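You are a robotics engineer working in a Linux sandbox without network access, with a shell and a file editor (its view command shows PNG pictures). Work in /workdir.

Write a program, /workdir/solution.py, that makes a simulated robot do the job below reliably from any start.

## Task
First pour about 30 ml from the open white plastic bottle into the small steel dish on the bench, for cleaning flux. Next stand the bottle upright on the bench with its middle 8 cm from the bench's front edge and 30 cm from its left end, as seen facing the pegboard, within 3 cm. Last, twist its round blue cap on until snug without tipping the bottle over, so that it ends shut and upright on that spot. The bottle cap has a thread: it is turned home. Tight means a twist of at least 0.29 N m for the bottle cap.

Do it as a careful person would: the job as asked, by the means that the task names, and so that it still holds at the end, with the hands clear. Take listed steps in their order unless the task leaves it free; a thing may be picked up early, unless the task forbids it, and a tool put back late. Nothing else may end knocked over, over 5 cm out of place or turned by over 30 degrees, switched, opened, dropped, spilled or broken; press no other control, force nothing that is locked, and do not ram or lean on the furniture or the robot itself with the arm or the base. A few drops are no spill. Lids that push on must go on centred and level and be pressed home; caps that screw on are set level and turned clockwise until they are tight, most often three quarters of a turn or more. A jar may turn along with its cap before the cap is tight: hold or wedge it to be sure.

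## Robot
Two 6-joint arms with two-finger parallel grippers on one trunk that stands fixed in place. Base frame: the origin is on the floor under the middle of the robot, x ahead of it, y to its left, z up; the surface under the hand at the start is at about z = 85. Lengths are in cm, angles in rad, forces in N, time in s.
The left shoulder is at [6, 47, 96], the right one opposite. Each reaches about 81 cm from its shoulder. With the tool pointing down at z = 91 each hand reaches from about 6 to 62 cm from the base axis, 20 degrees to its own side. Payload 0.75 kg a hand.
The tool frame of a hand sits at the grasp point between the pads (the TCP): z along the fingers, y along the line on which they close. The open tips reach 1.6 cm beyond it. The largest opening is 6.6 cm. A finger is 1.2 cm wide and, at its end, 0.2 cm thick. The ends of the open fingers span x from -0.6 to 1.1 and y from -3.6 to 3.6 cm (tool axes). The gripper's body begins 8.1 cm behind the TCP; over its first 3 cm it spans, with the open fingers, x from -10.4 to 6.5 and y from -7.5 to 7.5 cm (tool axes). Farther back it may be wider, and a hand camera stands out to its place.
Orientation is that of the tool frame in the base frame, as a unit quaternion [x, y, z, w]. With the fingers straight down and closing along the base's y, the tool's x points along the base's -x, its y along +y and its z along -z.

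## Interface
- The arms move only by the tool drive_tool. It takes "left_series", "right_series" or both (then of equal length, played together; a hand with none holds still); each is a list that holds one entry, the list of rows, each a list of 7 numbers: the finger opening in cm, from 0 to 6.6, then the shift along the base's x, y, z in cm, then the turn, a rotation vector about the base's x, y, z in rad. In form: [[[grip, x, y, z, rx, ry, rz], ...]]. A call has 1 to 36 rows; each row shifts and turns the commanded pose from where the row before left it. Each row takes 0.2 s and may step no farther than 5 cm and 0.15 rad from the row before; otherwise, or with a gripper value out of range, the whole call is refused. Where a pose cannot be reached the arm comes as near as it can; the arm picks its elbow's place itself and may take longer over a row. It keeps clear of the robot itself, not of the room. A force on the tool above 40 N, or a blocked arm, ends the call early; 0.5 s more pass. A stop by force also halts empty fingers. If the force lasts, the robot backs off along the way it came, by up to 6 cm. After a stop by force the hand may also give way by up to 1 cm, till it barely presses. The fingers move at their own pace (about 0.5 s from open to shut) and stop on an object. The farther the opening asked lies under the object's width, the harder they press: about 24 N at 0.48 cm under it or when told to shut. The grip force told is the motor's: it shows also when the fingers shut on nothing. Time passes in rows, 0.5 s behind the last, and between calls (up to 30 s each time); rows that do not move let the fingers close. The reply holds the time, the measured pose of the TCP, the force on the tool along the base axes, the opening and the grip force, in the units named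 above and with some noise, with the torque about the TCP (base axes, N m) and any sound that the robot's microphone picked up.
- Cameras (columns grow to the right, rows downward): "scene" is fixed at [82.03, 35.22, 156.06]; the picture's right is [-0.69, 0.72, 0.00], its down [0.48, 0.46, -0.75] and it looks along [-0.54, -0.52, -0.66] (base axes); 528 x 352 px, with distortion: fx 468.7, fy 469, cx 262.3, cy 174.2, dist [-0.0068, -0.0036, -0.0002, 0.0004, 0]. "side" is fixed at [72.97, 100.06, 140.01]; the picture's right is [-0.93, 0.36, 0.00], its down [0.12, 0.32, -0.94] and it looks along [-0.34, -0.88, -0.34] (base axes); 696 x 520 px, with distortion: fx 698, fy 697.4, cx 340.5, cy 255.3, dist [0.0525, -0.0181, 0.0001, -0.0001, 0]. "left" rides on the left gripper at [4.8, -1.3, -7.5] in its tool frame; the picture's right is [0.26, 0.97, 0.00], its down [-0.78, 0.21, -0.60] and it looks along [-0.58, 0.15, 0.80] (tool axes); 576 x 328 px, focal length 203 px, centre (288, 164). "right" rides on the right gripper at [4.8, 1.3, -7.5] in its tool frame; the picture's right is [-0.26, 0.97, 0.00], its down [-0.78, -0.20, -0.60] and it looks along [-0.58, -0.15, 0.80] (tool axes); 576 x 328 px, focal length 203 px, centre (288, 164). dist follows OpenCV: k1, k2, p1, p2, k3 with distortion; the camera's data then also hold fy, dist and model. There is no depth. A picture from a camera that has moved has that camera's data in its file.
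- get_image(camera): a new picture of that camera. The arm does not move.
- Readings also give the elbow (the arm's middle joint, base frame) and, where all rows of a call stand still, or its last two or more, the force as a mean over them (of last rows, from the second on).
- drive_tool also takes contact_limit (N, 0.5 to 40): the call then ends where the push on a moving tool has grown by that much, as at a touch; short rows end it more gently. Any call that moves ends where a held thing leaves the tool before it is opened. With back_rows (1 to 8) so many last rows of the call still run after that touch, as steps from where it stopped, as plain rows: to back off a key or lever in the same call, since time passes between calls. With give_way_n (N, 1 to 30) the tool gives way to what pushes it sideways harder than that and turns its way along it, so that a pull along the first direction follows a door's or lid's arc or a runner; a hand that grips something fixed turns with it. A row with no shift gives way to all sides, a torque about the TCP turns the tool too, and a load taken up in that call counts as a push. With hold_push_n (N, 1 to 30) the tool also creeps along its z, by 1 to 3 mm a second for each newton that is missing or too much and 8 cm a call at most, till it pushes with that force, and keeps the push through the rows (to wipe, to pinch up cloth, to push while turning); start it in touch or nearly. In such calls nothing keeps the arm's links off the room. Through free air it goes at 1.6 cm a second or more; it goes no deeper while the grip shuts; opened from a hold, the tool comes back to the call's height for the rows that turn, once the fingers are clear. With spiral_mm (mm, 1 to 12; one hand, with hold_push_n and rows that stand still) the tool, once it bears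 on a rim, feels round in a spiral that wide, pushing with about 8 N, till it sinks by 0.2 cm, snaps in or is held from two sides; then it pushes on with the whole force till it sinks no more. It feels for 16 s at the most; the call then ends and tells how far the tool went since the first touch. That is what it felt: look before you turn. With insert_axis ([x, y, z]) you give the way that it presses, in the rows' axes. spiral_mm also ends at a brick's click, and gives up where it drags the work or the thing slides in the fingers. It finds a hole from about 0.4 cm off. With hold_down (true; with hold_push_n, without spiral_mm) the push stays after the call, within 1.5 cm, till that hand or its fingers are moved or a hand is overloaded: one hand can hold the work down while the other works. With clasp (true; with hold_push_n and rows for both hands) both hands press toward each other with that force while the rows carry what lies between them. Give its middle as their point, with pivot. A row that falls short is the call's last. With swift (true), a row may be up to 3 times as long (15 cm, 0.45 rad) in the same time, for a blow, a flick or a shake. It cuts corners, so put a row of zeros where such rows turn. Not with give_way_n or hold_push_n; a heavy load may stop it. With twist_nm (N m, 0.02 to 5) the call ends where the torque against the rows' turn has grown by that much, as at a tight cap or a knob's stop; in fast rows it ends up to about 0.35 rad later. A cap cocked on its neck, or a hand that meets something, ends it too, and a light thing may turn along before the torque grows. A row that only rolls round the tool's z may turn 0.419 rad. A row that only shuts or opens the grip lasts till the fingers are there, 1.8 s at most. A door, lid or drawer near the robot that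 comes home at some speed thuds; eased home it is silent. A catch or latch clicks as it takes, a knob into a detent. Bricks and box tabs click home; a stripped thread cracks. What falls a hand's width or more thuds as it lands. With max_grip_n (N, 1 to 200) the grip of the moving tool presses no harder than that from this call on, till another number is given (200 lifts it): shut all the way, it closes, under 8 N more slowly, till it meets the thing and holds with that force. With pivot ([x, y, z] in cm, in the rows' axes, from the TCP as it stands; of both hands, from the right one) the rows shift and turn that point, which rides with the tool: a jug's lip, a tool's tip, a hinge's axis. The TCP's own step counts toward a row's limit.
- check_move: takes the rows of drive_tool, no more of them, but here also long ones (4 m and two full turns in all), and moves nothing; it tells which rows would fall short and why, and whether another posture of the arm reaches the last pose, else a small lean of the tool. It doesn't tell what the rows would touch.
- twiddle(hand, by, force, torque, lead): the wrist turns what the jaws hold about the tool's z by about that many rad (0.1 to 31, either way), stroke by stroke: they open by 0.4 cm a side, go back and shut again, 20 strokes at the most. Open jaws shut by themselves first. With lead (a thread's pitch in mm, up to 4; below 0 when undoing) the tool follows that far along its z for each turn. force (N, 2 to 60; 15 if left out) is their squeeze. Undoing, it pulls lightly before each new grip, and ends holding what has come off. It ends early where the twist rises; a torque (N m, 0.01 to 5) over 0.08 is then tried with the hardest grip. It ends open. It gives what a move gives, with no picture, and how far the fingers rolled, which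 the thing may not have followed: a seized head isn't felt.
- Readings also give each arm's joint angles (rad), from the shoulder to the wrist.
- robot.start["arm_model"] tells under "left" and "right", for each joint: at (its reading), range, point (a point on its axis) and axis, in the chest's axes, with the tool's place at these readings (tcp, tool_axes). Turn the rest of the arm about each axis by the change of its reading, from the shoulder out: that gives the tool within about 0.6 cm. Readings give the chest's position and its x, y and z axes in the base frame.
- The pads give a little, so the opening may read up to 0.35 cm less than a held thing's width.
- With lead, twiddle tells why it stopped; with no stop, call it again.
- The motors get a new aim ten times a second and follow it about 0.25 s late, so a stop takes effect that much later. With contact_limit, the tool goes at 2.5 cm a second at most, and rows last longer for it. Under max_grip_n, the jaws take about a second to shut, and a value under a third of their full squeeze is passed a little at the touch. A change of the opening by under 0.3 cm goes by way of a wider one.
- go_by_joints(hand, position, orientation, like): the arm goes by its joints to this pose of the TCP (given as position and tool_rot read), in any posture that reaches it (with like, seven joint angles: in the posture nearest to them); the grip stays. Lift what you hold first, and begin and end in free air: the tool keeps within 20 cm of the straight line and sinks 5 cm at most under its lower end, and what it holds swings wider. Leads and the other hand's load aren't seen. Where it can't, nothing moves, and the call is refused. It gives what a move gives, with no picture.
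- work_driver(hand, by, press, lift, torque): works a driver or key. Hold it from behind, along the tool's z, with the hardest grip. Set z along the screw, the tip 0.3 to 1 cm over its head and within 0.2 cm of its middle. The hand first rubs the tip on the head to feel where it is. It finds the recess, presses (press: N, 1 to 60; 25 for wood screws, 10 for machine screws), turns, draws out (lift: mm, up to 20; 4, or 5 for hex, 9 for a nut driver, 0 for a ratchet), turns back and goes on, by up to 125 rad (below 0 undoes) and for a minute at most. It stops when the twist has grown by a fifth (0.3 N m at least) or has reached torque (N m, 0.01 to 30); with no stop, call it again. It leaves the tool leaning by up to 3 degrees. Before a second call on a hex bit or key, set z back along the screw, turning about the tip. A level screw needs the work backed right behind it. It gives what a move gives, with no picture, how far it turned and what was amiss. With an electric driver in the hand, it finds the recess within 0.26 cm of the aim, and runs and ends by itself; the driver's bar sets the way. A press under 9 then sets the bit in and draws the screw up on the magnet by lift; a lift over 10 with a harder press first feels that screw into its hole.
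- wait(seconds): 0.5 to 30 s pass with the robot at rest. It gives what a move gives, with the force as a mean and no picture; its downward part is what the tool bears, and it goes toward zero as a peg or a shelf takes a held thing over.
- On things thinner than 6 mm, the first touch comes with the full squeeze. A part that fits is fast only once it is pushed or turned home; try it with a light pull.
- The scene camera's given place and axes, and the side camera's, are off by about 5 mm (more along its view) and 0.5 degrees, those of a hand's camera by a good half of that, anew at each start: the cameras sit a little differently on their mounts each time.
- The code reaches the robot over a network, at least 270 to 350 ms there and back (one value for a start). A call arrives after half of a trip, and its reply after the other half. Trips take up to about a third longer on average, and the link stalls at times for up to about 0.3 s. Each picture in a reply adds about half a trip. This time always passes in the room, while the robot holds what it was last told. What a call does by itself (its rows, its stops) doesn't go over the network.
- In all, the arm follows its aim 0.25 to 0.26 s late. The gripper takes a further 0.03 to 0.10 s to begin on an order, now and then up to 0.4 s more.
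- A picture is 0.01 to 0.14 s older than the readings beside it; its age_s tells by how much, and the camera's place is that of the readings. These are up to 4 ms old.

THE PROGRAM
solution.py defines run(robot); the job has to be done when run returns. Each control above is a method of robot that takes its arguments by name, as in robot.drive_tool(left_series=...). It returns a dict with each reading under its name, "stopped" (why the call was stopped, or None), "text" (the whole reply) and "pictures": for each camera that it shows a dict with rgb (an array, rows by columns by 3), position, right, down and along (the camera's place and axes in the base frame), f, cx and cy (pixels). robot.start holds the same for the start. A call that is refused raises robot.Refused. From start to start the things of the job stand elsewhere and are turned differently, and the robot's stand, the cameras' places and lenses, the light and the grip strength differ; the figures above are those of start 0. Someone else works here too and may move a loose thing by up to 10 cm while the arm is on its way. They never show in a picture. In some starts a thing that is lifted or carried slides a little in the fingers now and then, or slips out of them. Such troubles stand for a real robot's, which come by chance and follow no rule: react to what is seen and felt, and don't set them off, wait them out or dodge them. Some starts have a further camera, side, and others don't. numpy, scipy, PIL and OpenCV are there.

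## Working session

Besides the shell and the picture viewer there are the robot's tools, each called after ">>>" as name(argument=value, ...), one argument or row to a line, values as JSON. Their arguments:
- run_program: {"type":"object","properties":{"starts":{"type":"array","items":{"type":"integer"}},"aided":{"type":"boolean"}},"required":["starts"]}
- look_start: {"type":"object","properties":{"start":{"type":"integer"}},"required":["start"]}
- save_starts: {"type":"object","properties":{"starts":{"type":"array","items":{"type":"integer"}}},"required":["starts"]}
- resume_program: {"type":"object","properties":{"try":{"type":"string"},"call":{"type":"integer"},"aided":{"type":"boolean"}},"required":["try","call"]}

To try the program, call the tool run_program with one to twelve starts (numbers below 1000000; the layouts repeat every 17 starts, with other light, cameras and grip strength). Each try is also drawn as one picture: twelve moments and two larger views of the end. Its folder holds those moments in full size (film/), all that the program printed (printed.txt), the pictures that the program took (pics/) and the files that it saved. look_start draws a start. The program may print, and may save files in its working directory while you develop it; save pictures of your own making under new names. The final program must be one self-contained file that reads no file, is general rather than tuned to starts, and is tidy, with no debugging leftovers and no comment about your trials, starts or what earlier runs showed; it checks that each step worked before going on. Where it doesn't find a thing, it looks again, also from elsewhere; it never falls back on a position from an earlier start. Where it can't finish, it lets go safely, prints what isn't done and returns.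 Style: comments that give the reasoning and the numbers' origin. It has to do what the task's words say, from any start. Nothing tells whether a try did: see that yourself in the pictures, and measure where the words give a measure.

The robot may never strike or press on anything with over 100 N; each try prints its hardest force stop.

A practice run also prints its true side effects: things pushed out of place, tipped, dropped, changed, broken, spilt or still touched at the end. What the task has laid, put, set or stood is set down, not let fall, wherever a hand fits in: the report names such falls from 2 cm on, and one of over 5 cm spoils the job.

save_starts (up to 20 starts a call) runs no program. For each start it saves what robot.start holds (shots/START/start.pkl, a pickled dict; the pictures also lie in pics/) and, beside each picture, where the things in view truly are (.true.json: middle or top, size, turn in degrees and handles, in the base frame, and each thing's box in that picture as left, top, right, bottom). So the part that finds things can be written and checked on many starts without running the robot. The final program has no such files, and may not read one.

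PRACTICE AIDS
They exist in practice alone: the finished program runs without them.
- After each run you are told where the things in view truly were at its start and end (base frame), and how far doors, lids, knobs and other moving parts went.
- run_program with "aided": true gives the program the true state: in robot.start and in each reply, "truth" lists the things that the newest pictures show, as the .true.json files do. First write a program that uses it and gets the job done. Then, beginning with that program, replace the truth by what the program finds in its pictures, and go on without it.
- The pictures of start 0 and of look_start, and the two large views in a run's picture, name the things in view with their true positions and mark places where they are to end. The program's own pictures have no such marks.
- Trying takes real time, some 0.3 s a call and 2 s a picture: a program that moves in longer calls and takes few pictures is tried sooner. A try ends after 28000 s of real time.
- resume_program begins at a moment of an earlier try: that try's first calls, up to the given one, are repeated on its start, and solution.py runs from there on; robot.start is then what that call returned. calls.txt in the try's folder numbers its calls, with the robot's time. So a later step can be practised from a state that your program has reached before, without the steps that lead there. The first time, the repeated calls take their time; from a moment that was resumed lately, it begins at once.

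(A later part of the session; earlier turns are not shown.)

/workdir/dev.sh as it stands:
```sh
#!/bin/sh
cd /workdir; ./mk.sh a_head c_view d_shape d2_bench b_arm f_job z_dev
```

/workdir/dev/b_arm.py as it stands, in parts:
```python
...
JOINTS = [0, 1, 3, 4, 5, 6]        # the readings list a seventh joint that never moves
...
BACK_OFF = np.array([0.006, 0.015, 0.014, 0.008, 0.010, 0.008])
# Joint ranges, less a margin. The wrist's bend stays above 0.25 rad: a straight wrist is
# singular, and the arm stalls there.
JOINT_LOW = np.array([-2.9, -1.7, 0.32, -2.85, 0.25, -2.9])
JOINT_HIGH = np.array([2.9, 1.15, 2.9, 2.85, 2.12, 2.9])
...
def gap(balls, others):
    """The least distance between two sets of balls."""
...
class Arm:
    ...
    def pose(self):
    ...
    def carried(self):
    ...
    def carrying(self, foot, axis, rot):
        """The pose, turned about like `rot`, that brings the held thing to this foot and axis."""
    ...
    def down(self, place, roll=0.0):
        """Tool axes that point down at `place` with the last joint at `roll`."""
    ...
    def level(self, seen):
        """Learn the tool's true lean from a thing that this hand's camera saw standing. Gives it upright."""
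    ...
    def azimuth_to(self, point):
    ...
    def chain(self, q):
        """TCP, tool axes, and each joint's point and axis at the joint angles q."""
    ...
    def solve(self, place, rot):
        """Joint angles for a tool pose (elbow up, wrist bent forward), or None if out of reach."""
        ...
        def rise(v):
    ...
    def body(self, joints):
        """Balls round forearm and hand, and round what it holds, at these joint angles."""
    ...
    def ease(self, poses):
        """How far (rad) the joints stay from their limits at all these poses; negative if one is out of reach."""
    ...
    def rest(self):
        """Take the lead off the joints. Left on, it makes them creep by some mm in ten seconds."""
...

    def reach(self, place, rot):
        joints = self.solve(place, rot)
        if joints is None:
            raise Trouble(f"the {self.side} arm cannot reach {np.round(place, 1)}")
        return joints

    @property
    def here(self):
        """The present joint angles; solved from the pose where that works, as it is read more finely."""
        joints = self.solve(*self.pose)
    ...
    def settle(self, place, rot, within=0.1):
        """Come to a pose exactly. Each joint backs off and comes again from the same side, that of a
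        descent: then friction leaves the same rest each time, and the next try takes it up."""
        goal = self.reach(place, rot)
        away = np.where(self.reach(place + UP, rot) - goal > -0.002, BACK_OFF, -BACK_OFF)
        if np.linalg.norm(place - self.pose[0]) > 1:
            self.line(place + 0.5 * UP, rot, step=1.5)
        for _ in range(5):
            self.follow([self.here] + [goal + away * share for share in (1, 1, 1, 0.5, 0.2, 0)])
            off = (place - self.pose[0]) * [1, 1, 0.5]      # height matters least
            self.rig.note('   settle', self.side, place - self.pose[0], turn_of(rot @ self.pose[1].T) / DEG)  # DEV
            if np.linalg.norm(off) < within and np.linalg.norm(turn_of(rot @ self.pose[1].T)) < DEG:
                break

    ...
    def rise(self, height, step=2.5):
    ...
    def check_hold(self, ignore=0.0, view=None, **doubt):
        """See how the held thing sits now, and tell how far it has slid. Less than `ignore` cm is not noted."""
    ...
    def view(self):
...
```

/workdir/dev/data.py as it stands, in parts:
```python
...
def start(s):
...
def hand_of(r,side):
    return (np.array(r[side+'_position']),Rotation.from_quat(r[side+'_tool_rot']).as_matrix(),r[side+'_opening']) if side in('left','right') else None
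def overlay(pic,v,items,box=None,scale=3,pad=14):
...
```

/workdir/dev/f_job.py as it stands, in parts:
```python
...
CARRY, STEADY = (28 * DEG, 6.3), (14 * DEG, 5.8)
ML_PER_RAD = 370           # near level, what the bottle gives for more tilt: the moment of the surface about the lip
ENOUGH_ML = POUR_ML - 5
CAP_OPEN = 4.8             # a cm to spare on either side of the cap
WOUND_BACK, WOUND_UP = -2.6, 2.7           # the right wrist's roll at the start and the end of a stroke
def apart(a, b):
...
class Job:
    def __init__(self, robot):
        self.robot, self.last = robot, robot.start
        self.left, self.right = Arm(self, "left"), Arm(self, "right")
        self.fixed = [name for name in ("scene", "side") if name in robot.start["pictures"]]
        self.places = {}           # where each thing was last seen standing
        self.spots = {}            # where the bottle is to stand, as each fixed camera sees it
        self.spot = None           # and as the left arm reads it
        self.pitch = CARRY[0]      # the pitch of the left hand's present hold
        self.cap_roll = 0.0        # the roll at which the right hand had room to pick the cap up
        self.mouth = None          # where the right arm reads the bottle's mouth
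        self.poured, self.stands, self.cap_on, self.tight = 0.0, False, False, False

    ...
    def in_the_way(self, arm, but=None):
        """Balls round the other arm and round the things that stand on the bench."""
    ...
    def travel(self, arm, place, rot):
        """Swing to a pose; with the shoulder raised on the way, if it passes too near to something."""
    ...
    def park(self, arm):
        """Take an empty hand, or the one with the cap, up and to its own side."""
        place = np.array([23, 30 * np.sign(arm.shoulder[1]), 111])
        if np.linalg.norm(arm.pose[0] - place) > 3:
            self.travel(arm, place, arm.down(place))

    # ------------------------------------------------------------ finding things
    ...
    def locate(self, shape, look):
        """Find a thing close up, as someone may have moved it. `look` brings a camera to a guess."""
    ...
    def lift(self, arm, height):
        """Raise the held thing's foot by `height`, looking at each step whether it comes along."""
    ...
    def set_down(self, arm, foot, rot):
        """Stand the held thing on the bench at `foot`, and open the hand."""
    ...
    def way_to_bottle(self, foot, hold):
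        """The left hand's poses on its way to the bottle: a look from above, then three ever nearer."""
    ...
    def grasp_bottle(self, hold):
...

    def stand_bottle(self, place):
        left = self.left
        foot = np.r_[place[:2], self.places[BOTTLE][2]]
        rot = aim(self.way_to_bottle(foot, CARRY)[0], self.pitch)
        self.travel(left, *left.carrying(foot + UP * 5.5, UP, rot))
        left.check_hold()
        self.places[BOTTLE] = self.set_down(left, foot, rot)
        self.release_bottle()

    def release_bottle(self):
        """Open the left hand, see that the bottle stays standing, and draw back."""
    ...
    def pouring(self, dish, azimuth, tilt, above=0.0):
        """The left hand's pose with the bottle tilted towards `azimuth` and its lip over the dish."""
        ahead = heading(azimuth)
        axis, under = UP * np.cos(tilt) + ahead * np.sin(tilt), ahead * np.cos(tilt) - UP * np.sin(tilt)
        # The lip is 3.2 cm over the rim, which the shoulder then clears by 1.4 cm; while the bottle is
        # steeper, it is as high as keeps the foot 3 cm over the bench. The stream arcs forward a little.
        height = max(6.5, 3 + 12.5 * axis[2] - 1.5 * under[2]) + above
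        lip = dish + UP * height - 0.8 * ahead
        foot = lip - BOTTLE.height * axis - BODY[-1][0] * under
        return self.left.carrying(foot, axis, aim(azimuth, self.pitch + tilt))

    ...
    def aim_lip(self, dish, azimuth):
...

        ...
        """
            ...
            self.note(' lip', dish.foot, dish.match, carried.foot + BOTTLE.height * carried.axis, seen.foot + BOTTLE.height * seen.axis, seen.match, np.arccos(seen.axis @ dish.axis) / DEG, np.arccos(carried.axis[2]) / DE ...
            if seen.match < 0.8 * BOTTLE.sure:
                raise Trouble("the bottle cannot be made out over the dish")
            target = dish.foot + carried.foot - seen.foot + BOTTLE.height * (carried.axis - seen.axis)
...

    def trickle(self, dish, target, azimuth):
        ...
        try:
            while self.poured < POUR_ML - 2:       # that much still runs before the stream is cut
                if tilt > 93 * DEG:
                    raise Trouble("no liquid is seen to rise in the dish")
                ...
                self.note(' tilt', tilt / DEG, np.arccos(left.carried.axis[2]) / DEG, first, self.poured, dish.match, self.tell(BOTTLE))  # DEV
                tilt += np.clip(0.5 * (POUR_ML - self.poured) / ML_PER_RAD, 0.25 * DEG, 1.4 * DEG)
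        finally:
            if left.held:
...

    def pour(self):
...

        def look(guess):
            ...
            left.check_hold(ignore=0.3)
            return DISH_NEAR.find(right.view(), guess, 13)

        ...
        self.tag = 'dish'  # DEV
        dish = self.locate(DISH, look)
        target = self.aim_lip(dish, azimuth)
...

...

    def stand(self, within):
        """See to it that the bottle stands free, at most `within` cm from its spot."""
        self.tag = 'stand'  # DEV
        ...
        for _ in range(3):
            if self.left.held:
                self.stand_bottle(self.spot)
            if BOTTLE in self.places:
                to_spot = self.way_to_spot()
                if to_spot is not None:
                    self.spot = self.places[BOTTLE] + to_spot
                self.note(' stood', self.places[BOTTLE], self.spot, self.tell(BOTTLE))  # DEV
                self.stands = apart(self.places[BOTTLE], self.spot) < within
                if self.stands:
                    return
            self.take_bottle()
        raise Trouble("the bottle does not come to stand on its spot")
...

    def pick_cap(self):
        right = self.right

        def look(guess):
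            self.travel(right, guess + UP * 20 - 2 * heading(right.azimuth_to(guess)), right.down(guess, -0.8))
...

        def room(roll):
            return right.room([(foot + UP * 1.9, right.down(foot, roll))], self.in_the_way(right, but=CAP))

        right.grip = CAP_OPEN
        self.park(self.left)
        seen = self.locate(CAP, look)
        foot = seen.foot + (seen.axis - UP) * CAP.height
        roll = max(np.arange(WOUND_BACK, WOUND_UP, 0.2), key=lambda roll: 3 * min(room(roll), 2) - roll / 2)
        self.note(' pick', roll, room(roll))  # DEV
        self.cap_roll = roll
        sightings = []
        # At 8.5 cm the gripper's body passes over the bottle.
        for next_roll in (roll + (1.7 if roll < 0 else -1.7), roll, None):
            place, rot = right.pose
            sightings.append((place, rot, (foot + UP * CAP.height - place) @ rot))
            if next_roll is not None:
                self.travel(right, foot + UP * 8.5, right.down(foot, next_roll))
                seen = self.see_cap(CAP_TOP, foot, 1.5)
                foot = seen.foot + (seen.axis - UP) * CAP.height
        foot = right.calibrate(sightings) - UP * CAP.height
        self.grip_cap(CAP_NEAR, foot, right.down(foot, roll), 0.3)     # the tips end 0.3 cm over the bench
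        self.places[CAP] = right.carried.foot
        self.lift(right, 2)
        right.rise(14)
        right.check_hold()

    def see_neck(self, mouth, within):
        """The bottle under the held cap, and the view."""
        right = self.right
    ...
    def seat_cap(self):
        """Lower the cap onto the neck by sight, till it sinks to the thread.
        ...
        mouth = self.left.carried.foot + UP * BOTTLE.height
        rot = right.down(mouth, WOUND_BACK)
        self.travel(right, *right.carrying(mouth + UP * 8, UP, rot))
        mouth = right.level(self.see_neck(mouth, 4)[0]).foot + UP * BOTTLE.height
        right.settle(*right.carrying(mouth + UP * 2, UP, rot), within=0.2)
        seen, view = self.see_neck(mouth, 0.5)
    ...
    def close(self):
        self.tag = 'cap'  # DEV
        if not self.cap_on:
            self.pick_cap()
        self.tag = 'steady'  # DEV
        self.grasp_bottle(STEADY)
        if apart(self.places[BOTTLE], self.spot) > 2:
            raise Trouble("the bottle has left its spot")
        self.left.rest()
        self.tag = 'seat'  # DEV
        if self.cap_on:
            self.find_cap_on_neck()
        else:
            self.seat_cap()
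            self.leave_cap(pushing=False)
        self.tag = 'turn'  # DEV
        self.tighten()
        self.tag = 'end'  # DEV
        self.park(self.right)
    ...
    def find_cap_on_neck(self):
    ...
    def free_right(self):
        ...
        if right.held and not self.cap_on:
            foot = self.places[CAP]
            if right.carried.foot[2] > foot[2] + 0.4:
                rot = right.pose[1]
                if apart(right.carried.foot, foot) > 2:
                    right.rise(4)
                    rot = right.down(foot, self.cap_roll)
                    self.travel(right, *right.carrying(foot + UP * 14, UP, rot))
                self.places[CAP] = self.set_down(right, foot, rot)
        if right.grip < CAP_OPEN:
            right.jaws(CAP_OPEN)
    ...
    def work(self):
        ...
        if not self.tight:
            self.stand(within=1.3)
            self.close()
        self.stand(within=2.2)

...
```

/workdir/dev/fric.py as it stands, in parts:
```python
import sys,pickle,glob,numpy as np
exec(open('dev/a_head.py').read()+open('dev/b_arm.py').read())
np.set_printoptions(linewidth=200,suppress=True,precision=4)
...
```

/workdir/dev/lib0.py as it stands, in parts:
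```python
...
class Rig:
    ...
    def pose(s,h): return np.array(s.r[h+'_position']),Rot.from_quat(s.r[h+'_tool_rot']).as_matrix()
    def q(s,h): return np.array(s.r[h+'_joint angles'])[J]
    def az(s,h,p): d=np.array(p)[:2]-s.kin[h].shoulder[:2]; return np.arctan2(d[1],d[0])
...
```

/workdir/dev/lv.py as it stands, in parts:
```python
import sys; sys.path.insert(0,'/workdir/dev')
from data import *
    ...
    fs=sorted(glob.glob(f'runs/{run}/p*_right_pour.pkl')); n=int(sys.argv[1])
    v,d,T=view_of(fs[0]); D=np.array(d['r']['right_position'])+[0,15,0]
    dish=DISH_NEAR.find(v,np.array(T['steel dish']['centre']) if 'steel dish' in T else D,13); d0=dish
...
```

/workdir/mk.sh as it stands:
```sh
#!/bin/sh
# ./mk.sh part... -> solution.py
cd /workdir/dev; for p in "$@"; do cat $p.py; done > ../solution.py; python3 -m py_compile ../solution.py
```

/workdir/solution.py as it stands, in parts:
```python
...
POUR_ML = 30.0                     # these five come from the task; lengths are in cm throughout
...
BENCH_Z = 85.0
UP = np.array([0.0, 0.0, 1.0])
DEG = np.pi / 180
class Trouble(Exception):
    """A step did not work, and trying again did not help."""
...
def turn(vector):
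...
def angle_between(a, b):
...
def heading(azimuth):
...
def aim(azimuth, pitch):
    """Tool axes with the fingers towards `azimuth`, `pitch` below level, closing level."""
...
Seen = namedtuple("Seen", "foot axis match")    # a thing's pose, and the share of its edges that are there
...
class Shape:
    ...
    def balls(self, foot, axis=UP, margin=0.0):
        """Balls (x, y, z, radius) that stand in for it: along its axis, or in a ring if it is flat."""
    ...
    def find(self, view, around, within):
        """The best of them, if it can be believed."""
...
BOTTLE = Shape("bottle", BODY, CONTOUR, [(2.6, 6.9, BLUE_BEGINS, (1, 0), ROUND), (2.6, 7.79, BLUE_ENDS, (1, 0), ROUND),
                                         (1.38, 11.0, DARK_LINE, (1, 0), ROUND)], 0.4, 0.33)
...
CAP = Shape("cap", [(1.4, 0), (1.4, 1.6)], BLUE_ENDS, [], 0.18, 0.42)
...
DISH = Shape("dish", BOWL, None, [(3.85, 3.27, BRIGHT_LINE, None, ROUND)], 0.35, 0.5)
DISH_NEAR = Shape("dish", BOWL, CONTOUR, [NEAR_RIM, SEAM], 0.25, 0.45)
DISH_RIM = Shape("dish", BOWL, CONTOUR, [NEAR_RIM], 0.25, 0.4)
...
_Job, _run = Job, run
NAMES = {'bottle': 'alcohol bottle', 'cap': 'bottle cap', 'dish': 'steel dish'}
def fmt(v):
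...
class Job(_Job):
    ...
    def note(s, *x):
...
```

View /tmp/a.png

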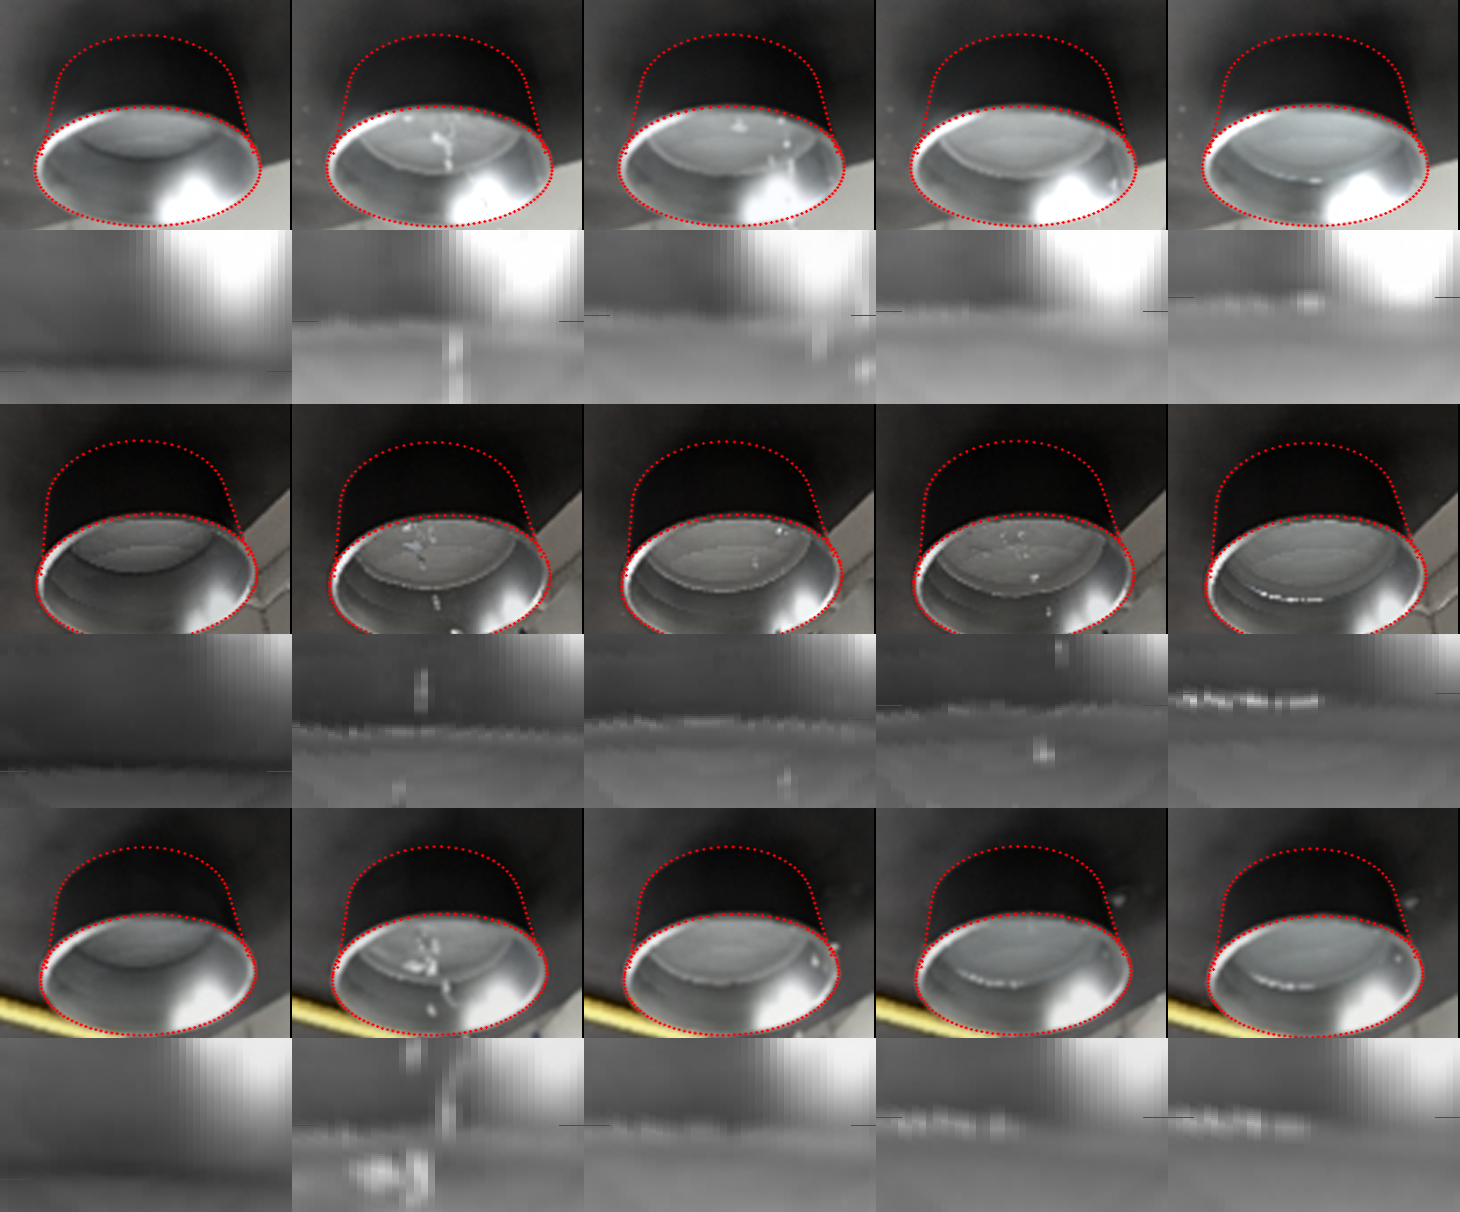

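```bash
cd /workdir && cp dev/f_job.py dev/old_f_job_021.txt && cp dev/b_arm.py dev/old_b_arm_021.txt && python3 - <<'EOF'
import re
def sub(f, pairs):
    s=open(f).read()
    for a,b in pairs:
        assert s.count(a)==1,(f,a,s.count(a))
        s=s.replace(a,b)
    open(f,'w').write(s)
sub('dev/b_arm.py',[
('''# Joint ranges, less a margin. The wrist's bend stays above 0.25 rad: a straight wrist is
# singular, and the arm stalls there.
JOINT_LOW = np.array([-2.9, -1.7, 0.32,''','''# Joint ranges, less a margin. Elbow and wrist stay 0.25 rad from straight: there the arm is
# singular, and stalls.
JOINT_LOW = np.array([-2.9, -1.7, 0.44,'''),
('''    def reach(self, place, rot):
        joints = self.solve(place, rot)
        if joints is None:
            raise Trouble(f"the {self.side} arm cannot reach {np.round(place, 1)}")
        return joints
''','''    def reach(self, place, rot):
        """Joint angles for a pose. At the end of the arm's reach the tool leans outwards, as little as will do."""
        across = heading(self.azimuth_to(place) - np.pi / 2)
        for angle in np.arange(0, 20, 0.25) * DEG:
            joints = self.solve(place, turn(across * angle) @ rot)
            if joints is not None:
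                return joints
        raise Trouble(f"the {self.side} arm cannot reach {np.round(place, 1)}")
'''),
('''        away = np.where(self.reach(place + UP, rot) - goal > -0.002, BACK_OFF, -BACK_OFF)
''','''        away = np.where(goal - self.reach(place - UP, rot) > -0.002, BACK_OFF, -BACK_OFF)
'''),
])
sub('dev/f_job.py',[
('''CAP_OPEN = 4.8 ''','''CROWDED = 8.7              # nearer to the bottle's axis, the gripper's body (6.5 cm) does not pass the neck
CAP_OPEN = 4.8 '''),
('''        self.cap_roll = 0.0        # the roll at which the right hand had room to pick the cap up
''',''),
('''        """Take an empty hand, or the one with the cap, up and to its own side."""
        place = np.array([23, 30 * np.sign(arm.shoulder[1]), 111])
        if np.linalg.norm(arm.pose[0] - place) > 3:
            self.travel(arm, place, arm.down(place))
''','''        """Take a hand to its own side: high up if it is empty, else with its load upright and low over the bench."""
        side = np.sign(arm.shoulder[1])
        place = np.array([23, 30 * side, 111])
        rot = arm.down(place)
        if arm.held:
            foot = np.array([36, 22 * side, BENCH_Z + 6])
            place, rot = arm.carrying(foot, UP, aim(arm.azimuth_to(foot), self.pitch if arm is self.left else np.pi / 2))
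        if np.linalg.norm(arm.pose[0] - place) > 3:
            self.travel(arm, place, rot)
'''),
('''        # steeper, it is as high as keeps the foot 3 cm over the bench. The stream arcs forward a little.
''','''        # steeper, it is as high as keeps the foot 3 cm over the bench. The stream arcs forward by up to
        # 2.5 cm, and the last drops run back along the neck as far.
'''),
("lip = dish + UP * height - 0.8 * ahead","lip = dish + UP * height - 0.4 * ahead"),
('''            if seen.match < 0.8 * BOTTLE.sure:
''','''            if seen.match < 0.5 * BOTTLE.sure or angle_between(seen.axis, carried.axis) > 12 * DEG:     # the hands hide half of it
'''),
('''            while self.poured < POUR_ML - 2:       # that much still runs before the stream is cut
''','''            while self.poured < POUR_ML - 4:       # that much still runs before the stream is cut
'''),
('''                tilt += np.clip(0.5 * (POUR_ML - self.poured) / ML_PER_RAD, 0.25 * DEG, 1.4 * DEG)
''','''                # Half of what is missing, but enough to keep the stream from dying and dribbling.
                tilt += np.clip(0.5 * (POUR_ML - self.poured) / ML_PER_RAD, 0.4 * DEG, 1.4 * DEG)
'''),
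("return DISH_NEAR.find(right.view(), guess, 13)","return (DISH_NEAR if self.poured < 3 else DISH_RIM).find(right.view(), guess, 13)"),
("dish = self.locate(DISH, look)","dish = right.level(self.locate(DISH, look))"),
('''    def stand(self, within):
''','''    def near_spot(self):
        """The spot itself, or a place up to 1.5 cm from it if the dish or the right arm's reach asks for that."""
        def room(place):
            return gap(BOTTLE.balls(place), DISH.balls(self.places[DISH]))

        def merit(place):
            joints = self.right.solve(place + UP * 17, self.right.down(place))      # with the cap over the neck
            return 5 * min(room(place), 0.5) + (0 if joints is None else 15 * min(joints[2], 0.8)) - apart(place, spot)

        spot = np.r_[self.spot[:2], BENCH_Z]
        place = max((spot + far * heading(k * np.pi / 6) for far in (0, 0.5, 1, 1.5) for k in range(12)), key=merit)
        if room(place) < -0.3:
            raise Trouble("the dish is on the bottle's spot")
        return place

    def cap_in_the_way(self):
        return not self.right.held and CAP in self.places and apart(self.places[CAP], self.spot) < CROWDED

    def stand(self, within):
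'''),
('''            if self.left.held:
                self.stand_bottle(self.spot)
''','''            if self.left.held:
                if not self.cap_on and not self.right.held:
                    self.find_cap()
                    if self.cap_in_the_way():
                        self.park(self.left)
                        self.pick_cap()
                    self.park(self.right)
                self.stand_bottle(self.near_spot())
'''),
('''                if self.stands:
                    return
''','''                if self.stands and not self.cap_in_the_way():
                    return
'''),
('''    def pick_cap(self):
        right = self.right

''','''    def find_cap(self):
        """The cap's foot, as seen from high above it."""
        right = self.right

'''),
('''        def room(roll):
            return right.room([(foot + UP * 1.9, right.down(foot, roll))], self.in_the_way(right, but=CAP))

        right.grip = CAP_OPEN
        self.park(self.left)
        seen = self.locate(CAP, look)
        foot = seen.foot + (seen.axis - UP) * CAP.height
        roll = max(np.arange(WOUND_BACK, WOUND_UP, 0.2), key=lambda roll: 3 * min(room(roll), 2) - roll / 2)
        self.note(' pick', roll, room(roll))  # DEV
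        self.cap_roll = roll
        sightings = []
        # At 8.5 cm the gripper's body passes over the bottle.
        for next_roll in (roll + (1.7 if roll < 0 else -1.7), roll, None):
''','''        seen = self.locate(CAP, look)
        return seen.foot + (seen.axis - UP) * CAP.height

    def roll_with_room(self, foot, heights, rolls=np.arange(WOUND_BACK, WOUND_UP, 0.2)):
        """The roll, early in `rolls` if it can be, at which the right hand has room at these heights over the cap."""
        right, obstacles = self.right, self.in_the_way(self.right, but=CAP)
        rooms = np.array([right.room([(foot + UP * up, right.down(foot, roll)) for up in heights], obstacles) for roll in rolls])
        best = np.argmax(np.minimum(rooms, 3) - abs(rolls - rolls[0]) / 6)
        self.note(' pick', heights, rolls[best], rooms[best])  # DEV
        if rooms[best] < 0.3:
            raise Trouble("the right hand has no room at the cap")
        return rolls[best]

    def pick_cap(self):
        right = self.right
        right.grip = CAP_OPEN
        foot = self.find_cap()
        roll = self.roll_with_room(foot, (1.9, 5, 8.5))
        # At 8.5 cm the gripper's body passes over the bottle.
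        other_roll = self.roll_with_room(foot, (8.5,), roll + np.linspace(1.7, 2.9, 7) * (1 if roll < 0 else -1))
        sightings = []
        for next_roll in (other_roll, roll, None):
'''),
('''        self.lift(right, 2)
        right.rise(14)
        right.check_hold()
''','''        self.lift(right, 2)
'''),
('''        rot = right.down(mouth, WOUND_BACK)
        self.travel(right, *right.carrying(mouth + UP * 8, UP, rot))
''','''        rot = right.down(mouth, WOUND_BACK)
        right.rise(mouth[2] + 4 - right.carried.foot[2])
        self.travel(right, *right.carrying(mouth + UP * 8, UP, rot))
'''),
('''        self.tag = 'cap'  # DEV
        if not self.cap_on:
            self.pick_cap()
        self.tag = 'steady'  # DEV
        self.grasp_bottle(STEADY)
        if apart(self.places[BOTTLE], self.spot) > 2:
            raise Trouble("the bottle has left its spot")
        self.left.rest()
        self.tag = 'seat'  # DEV
        if self.cap_on:
            self.find_cap_on_neck()
        else:
            self.seat_cap()
''','''        self.tag = 'steady'  # DEV
        self.grasp_bottle(STEADY)
        if apart(self.places[BOTTLE], self.spot) > 2.3:
            raise Trouble("the bottle has left its spot")
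        self.left.rest()
        if self.cap_on:
            self.find_cap_on_neck()
        else:
            self.tag = 'cap'  # DEV
            if not self.right.held:
                self.pick_cap()
            self.tag = 'seat'  # DEV
            self.seat_cap()
'''),
('''            foot = self.places[CAP]
            if right.carried.foot[2] > foot[2] + 0.4:
                rot = right.pose[1]
                if apart(right.carried.foot, foot) > 2:
                    right.rise(4)
                    rot = right.down(foot, self.cap_roll)
''','''            foot = self.places[CAP]
            if right.carried.foot[2] > foot[2] + 0.4:
                rot = right.pose[1]
                if apart(right.carried.foot, foot) > 2:
                    if apart(foot, self.spot) < CROWDED:
                        foot = np.r_[self.spot[:2] - [0, CROWDED + 2], foot[2]]
                    right.rise(4)
                    rot = right.down(foot, self.roll_with_room(foot, (1.9, 5, 8.5)))
'''),
("self.stand(within=1.3)","self.stand(within=1.9)"),
("self.stand(within=2.2)","self.stand(within=2.4)"),
])
EOF
./dev.sh && cat > dev/reach3.py <<'EOF'
import sys; sys.path.insert(0,'/workdir'); sys.path.insert(0,'/workdir/dev')
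import numpy as np, solution as S, data
from solution import *
from scipy.spatial.transform import Rotation
class R: pass
def put(job,arm,q):
    p,r=arm.chain(q)[:2]; j=np.zeros(7); j[JOINTS]=q
    job.last=dict(job.last,**{arm.side+'_position':p,arm.side+'_tool_rot':Rotation.from_matrix(r).as_quat(),arm.side+'_joint angles':j})
for st,gl in [(0,None),(1,None),(2,None),(6,None),(8,None),(10,None),(12,None),(14,None),(14,(35,0))]:
    d,T=data.start(st); r=R(); r.start=d; job=S._Job(r); job.note=lambda *a: print('   ',*[S.fmt(v) for v in a])
    c=[t for n,t in T.items() if 'bench' in n][0]; c=c.get('centre') or c.get('top')
    goal=np.array([c[0]-11,c[1]-10,85.]) if gl is None else np.r_[gl,85.]; job.spot=goal
    cap=goal-[0,10,0]
    job.places={DISH:np.r_[T['steel dish']['centre'][:2],85],CAP:cap}
    near=job.near_spot(); print(st,goal,'near',np.round(near-goal,1))
    job.places[BOTTLE]=near
    pl=np.array([23,-30,111.]); put(job,job.right,job.right.reach(pl,job.right.down(pl)))
    az,way=job.way_to_bottle(near,STEADY); L=job.left; put(job,L,L.reach(*way[-1]))
    p,ro=L.pose; L.shape,L.width=BOTTLE,5.0; L.held=Seen((near-p)@ro,UP@ro,.5)
    job.right.grip=CAP_OPEN
    roll=job.roll_with_room(cap,(1.9,5,8.5)); job.roll_with_room(cap,(8.5,),roll+np.linspace(1.7,2.9,7)*(1 if roll<0 else -1))
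    A=job.right; ob=job.in_the_way(A)
    print('    look room %.1f'%A.room([(cap+UP*20-2*heading(A.azimuth_to(cap)),A.down(cap,-.8))],ob), 'turn room %.1f'%A.room([(near+UP*13.6,A.down(near,x)) for x in np.arange(-2.6,2.7,.2)],L.body(L.here)[[*range(12),*range(-6,0)]]),
      'lean',[round(float(angle_between(A.chain(A.reach(near+UP*h,A.down(near,-2.6)))[1][:,2],-UP)/DEG),1) for h in (15,17,19,23)])
L.held=Seen(np.array([0,0,0.])-6.3*(UP@aim(0,28*DEG)),UP@aim(0,28*DEG),.5)
f=np.array([36,22,91.]); print('park',L.ease([L.carrying(f,UP,aim(L.azimuth_to(f),28*DEG))]))
EOF
python3 dev/reach3.py
```

```text
0 [ 35. -10.  85.] near [0. 0. 0.]
      way -25.0 0.36 5.36
     pick [1.9, 5, 8.5] -1.8 1.71
     pick [8.5] -0.1 4.04
    look room 11.1 turn room 1.0 lean [0.0, 0.0, 0.0, 0.0]
1 [35. -5. 85.] near [0. 0. 0.]
      way -20.0 0.45 5.31
     pick [1.9, 5, 8.5] 1.6 2.34
     pick [8.5] -0.1 4.26
    look room 11.0 turn room 0.9 lean [0.0, 0.0, 0.0, 0.5]
2 [30. -5. 85.] near [0. 0. 0.]
      way -20.0 0.47 5.32
     pick [1.9, 5, 8.5] 1.8 2.16
     pick [8.5] 0.1 3.99
    look room 11.0 turn room 1.0 lean [0.0, 0.0, 0.0, 0.0]
6 [30. -5. 85.] near [0. 0. 0.]
      way -5.0 0.35 2.45
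     pick [1.9, 5, 8.5] 1.8 2.15
     pick [8.5] -0.1 2.97
    look room 10.7 turn room 1.0 lean [0.0, 0.0, 0.0, 0.0]
8 [ 30. -10.  85.] near [0. 0. 0.]
      way -20.0 0.34 5.31
     pick [1.9, 5, 8.5] 1.6 2.34
     pick [8.5] -0.1 4.32
    look room 11.1 turn room 1.0 lean [0.0, 0.0, 0.0, 0.0]
10 [30. -5. 85.] near [0. 0. 0.]
      way -20.0 0.47 3.25
     pick [1.9, 5, 8.5] 1.8 2.15
     pick [8.5] 0.1 3.98
    look room 11.0 turn room 1.0 lean [0.0, 0.0, 0.0, 0.0]
12 [30. -5. 85.] near [0. 0. 0.]
      way -5.0 0.35 2.26
     pick [1.9, 5, 8.5] 1.8 2.14
     pick [8.5] -0.3 3.29
    look room 10.7 turn room 1.0 lean [0.0, 0.0, 0.0, 0.0]
14 [30.  0. 85.] near [-0.5 -0.9  0. ]
      way -20.0 0.49 4.63
     pick [1.9, 5, 8.5] -1.6 1.01
     pick [8.5] 0.1 3.28
    look room 10.3 turn room 0.9 lean [0.0, 0.0, 0.0, 2.5]
14 [35.  0. 85.] near [-0.8 -1.3  0. ]
      way -20.0 0.5 4.33
     pick [1.9, 5, 8.5] -1.6 0.98
     pick [8.5] 0.1 2.54
    look room 10.0 turn room 0.9 lean [0.0, 0.0, 1.5, 7.7]
park -inf
```

```bash
cd /workdir && cat > dev/sub.py <<'EOF'
def sub(f, pairs):
    s=open(f).read()
    for a,b in pairs:
        assert s.count(a)==1,(f,a,s.count(a))
        s=s.replace(a,b)
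    open(f,'w').write(s)
EOF
python3 - <<'EOF'
import sys; sys.path.insert(0,'dev')
from sub import sub
sub('dev/f_job.py',[
('''        """Take a hand to its own side: high up if it is empty, else with its load upright and low over the bench."""
        side = np.sign(arm.shoulder[1])
        place = np.array([23, 30 * side, 111])
        rot = arm.down(place)
        if arm.held:
            foot = np.array([36, 22 * side, BENCH_Z + 6])
            place, rot = arm.carrying(foot, UP, aim(arm.azimuth_to(foot), self.pitch if arm is self.left else np.pi / 2))
        if np.linalg.norm(arm.pose[0] - place) > 3:
            self.travel(arm, place, rot)
''','''        """Take a hand to its own side: high up if it is empty, low over the bench if it holds the cap."""
        place = np.array([36, 24, 91] if arm.held else [23, 30, 111]) * [1, np.sign(arm.shoulder[1]), 1]
        if np.linalg.norm(arm.pose[0] - place) > 3:
            self.travel(arm, place, arm.down(place))
'''),
('''    def stand_bottle(self, place):
        left = self.left
        foot = np.r_[place[:2], self.places[BOTTLE][2]]
        rot = aim(self.way_to_bottle(foot, CARRY)[0], self.pitch)
        self.travel(left, *left.carrying(foot + UP * 5.5, UP, rot))
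        left.check_hold()
        self.places[BOTTLE] = self.set_down(left, foot, rot)
        self.release_bottle()
''','''    def carry_bottle(self, place):
        """Bring the bottle upright over a place. Gives where its foot would stand, and the tool's axes."""
        left = self.left
        foot = np.r_[place[:2], self.places[BOTTLE][2]]
        rot = aim(self.way_to_bottle(foot, CARRY)[0], self.pitch)
        self.travel(left, *left.carrying(foot + UP * 5.5, UP, rot))
        left.check_hold()
        return foot, rot

    def stand_bottle(self, place):
        self.places[BOTTLE] = self.set_down(self.left, *self.carry_bottle(place))
        self.release_bottle()
'''),
("15 * min(joints[2], 0.8)","15 * min(joints[2], 0.62)"),
('''        return not self.right.held and CAP in self.places and apart(self.places[CAP], self.spot) < CROWDED
''','''        return CAP in self.places and not self.right.held and (self.cramped or apart(self.places[CAP], self.spot) < CROWDED)
'''),
('''                        self.park(self.left)
                        self.pick_cap()
''','''                        self.carry_bottle(self.spot + [4, 20, 0])
                        self.pick_cap()
'''),
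('''        if rooms[best] < 0.3:
''','''        self.cramped = rooms[best] < 0
        if self.cramped:
'''),
('''        self.mouth = None ''','''        self.cramped = False       # whether the right hand found no room at the cap
        self.mouth = None '''),
])
EOF
./dev.sh && sed -i '$d' dev/reach3.py && sed -i '$d' dev/reach3.py && cat >> dev/reach3.py <<'EOF'
    f=goal+[4,20,0]; print('    aside',job.way_to_bottle(f,CARRY)[0]/DEG)
EOF
python3 dev/reach3.py | grep -E "aside|near|pick"; grep -n "free_left" -A14 dev/f_job.py | head -20
```

```text
0 [ 35. -10.  85.] near [0. 0. 0.]
     pick [1.9, 5, 8.5] -1.8 1.71
     pick [8.5] -0.1 4.04
    aside -20.0
1 [35. -5. 85.] near [0. 0. 0.]
     pick [1.9, 5, 8.5] 1.6 2.34
     pick [8.5] -0.1 4.26
    aside 10.0
2 [30. -5. 85.] near [0. 0. 0.]
     pick [1.9, 5, 8.5] 1.8 2.16
     pick [8.5] 0.1 3.99
    aside -20.0
6 [30. -5. 85.] near [0. 0. 0.]
     pick [1.9, 5, 8.5] 1.8 2.15
     pick [8.5] -0.1 2.97
    aside -20.0
8 [ 30. -10.  85.] near [0. 0. 0.]
     pick [1.9, 5, 8.5] 1.6 2.34
     pick [8.5] -0.1 4.32
    aside 29.999999999999996
10 [30. -5. 85.] near [0. 0. 0.]
     pick [1.9, 5, 8.5] 1.8 2.15
     pick [8.5] 0.1 3.98
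    aside -20.0
12 [30. -5. 85.] near [0. 0. 0.]
     pick [1.9, 5, 8.5] 1.8 2.14
     pick [8.5] -0.3 3.29
    aside -20.0
14 [30.  0. 85.] near [0. 0. 0.]
     pick [1.9, 5, 8.5] 1.8 2.26
     pick [8.5] 0.1 4.18
    aside 10.0
14 [35.  0. 85.] near [-0.8 -1.3  0. ]
     pick [1.9, 5, 8.5] -1.6 0.98
     pick [8.5] 0.1 2.54
    aside 40.0
700:    def free_left(self):
701-        left = self.left
702-        if left.held and left.carried.foot[2] > self.places[BOTTLE][2] + 0.5:
703-            foot = self.places[BOTTLE]
704-            if apart(left.carried.foot, foot) > 2:
705-                self.stand_bottle(foot)
706-                return
707-            self.places[BOTTLE] = self.set_down(left, foot, left.pose[1])
708-        if left.grip < OPEN:
709-            left.jaws(OPEN)
710-        if left.pose[0][2] < 102:
711-            self.withdraw_left()
712-        self.park(left)
713-
714-    def let_go(self):
--
717:        for free in (self.free_right, self.free_left):
718-            for _ in range(2):
719-                try:
720-                    free()
```

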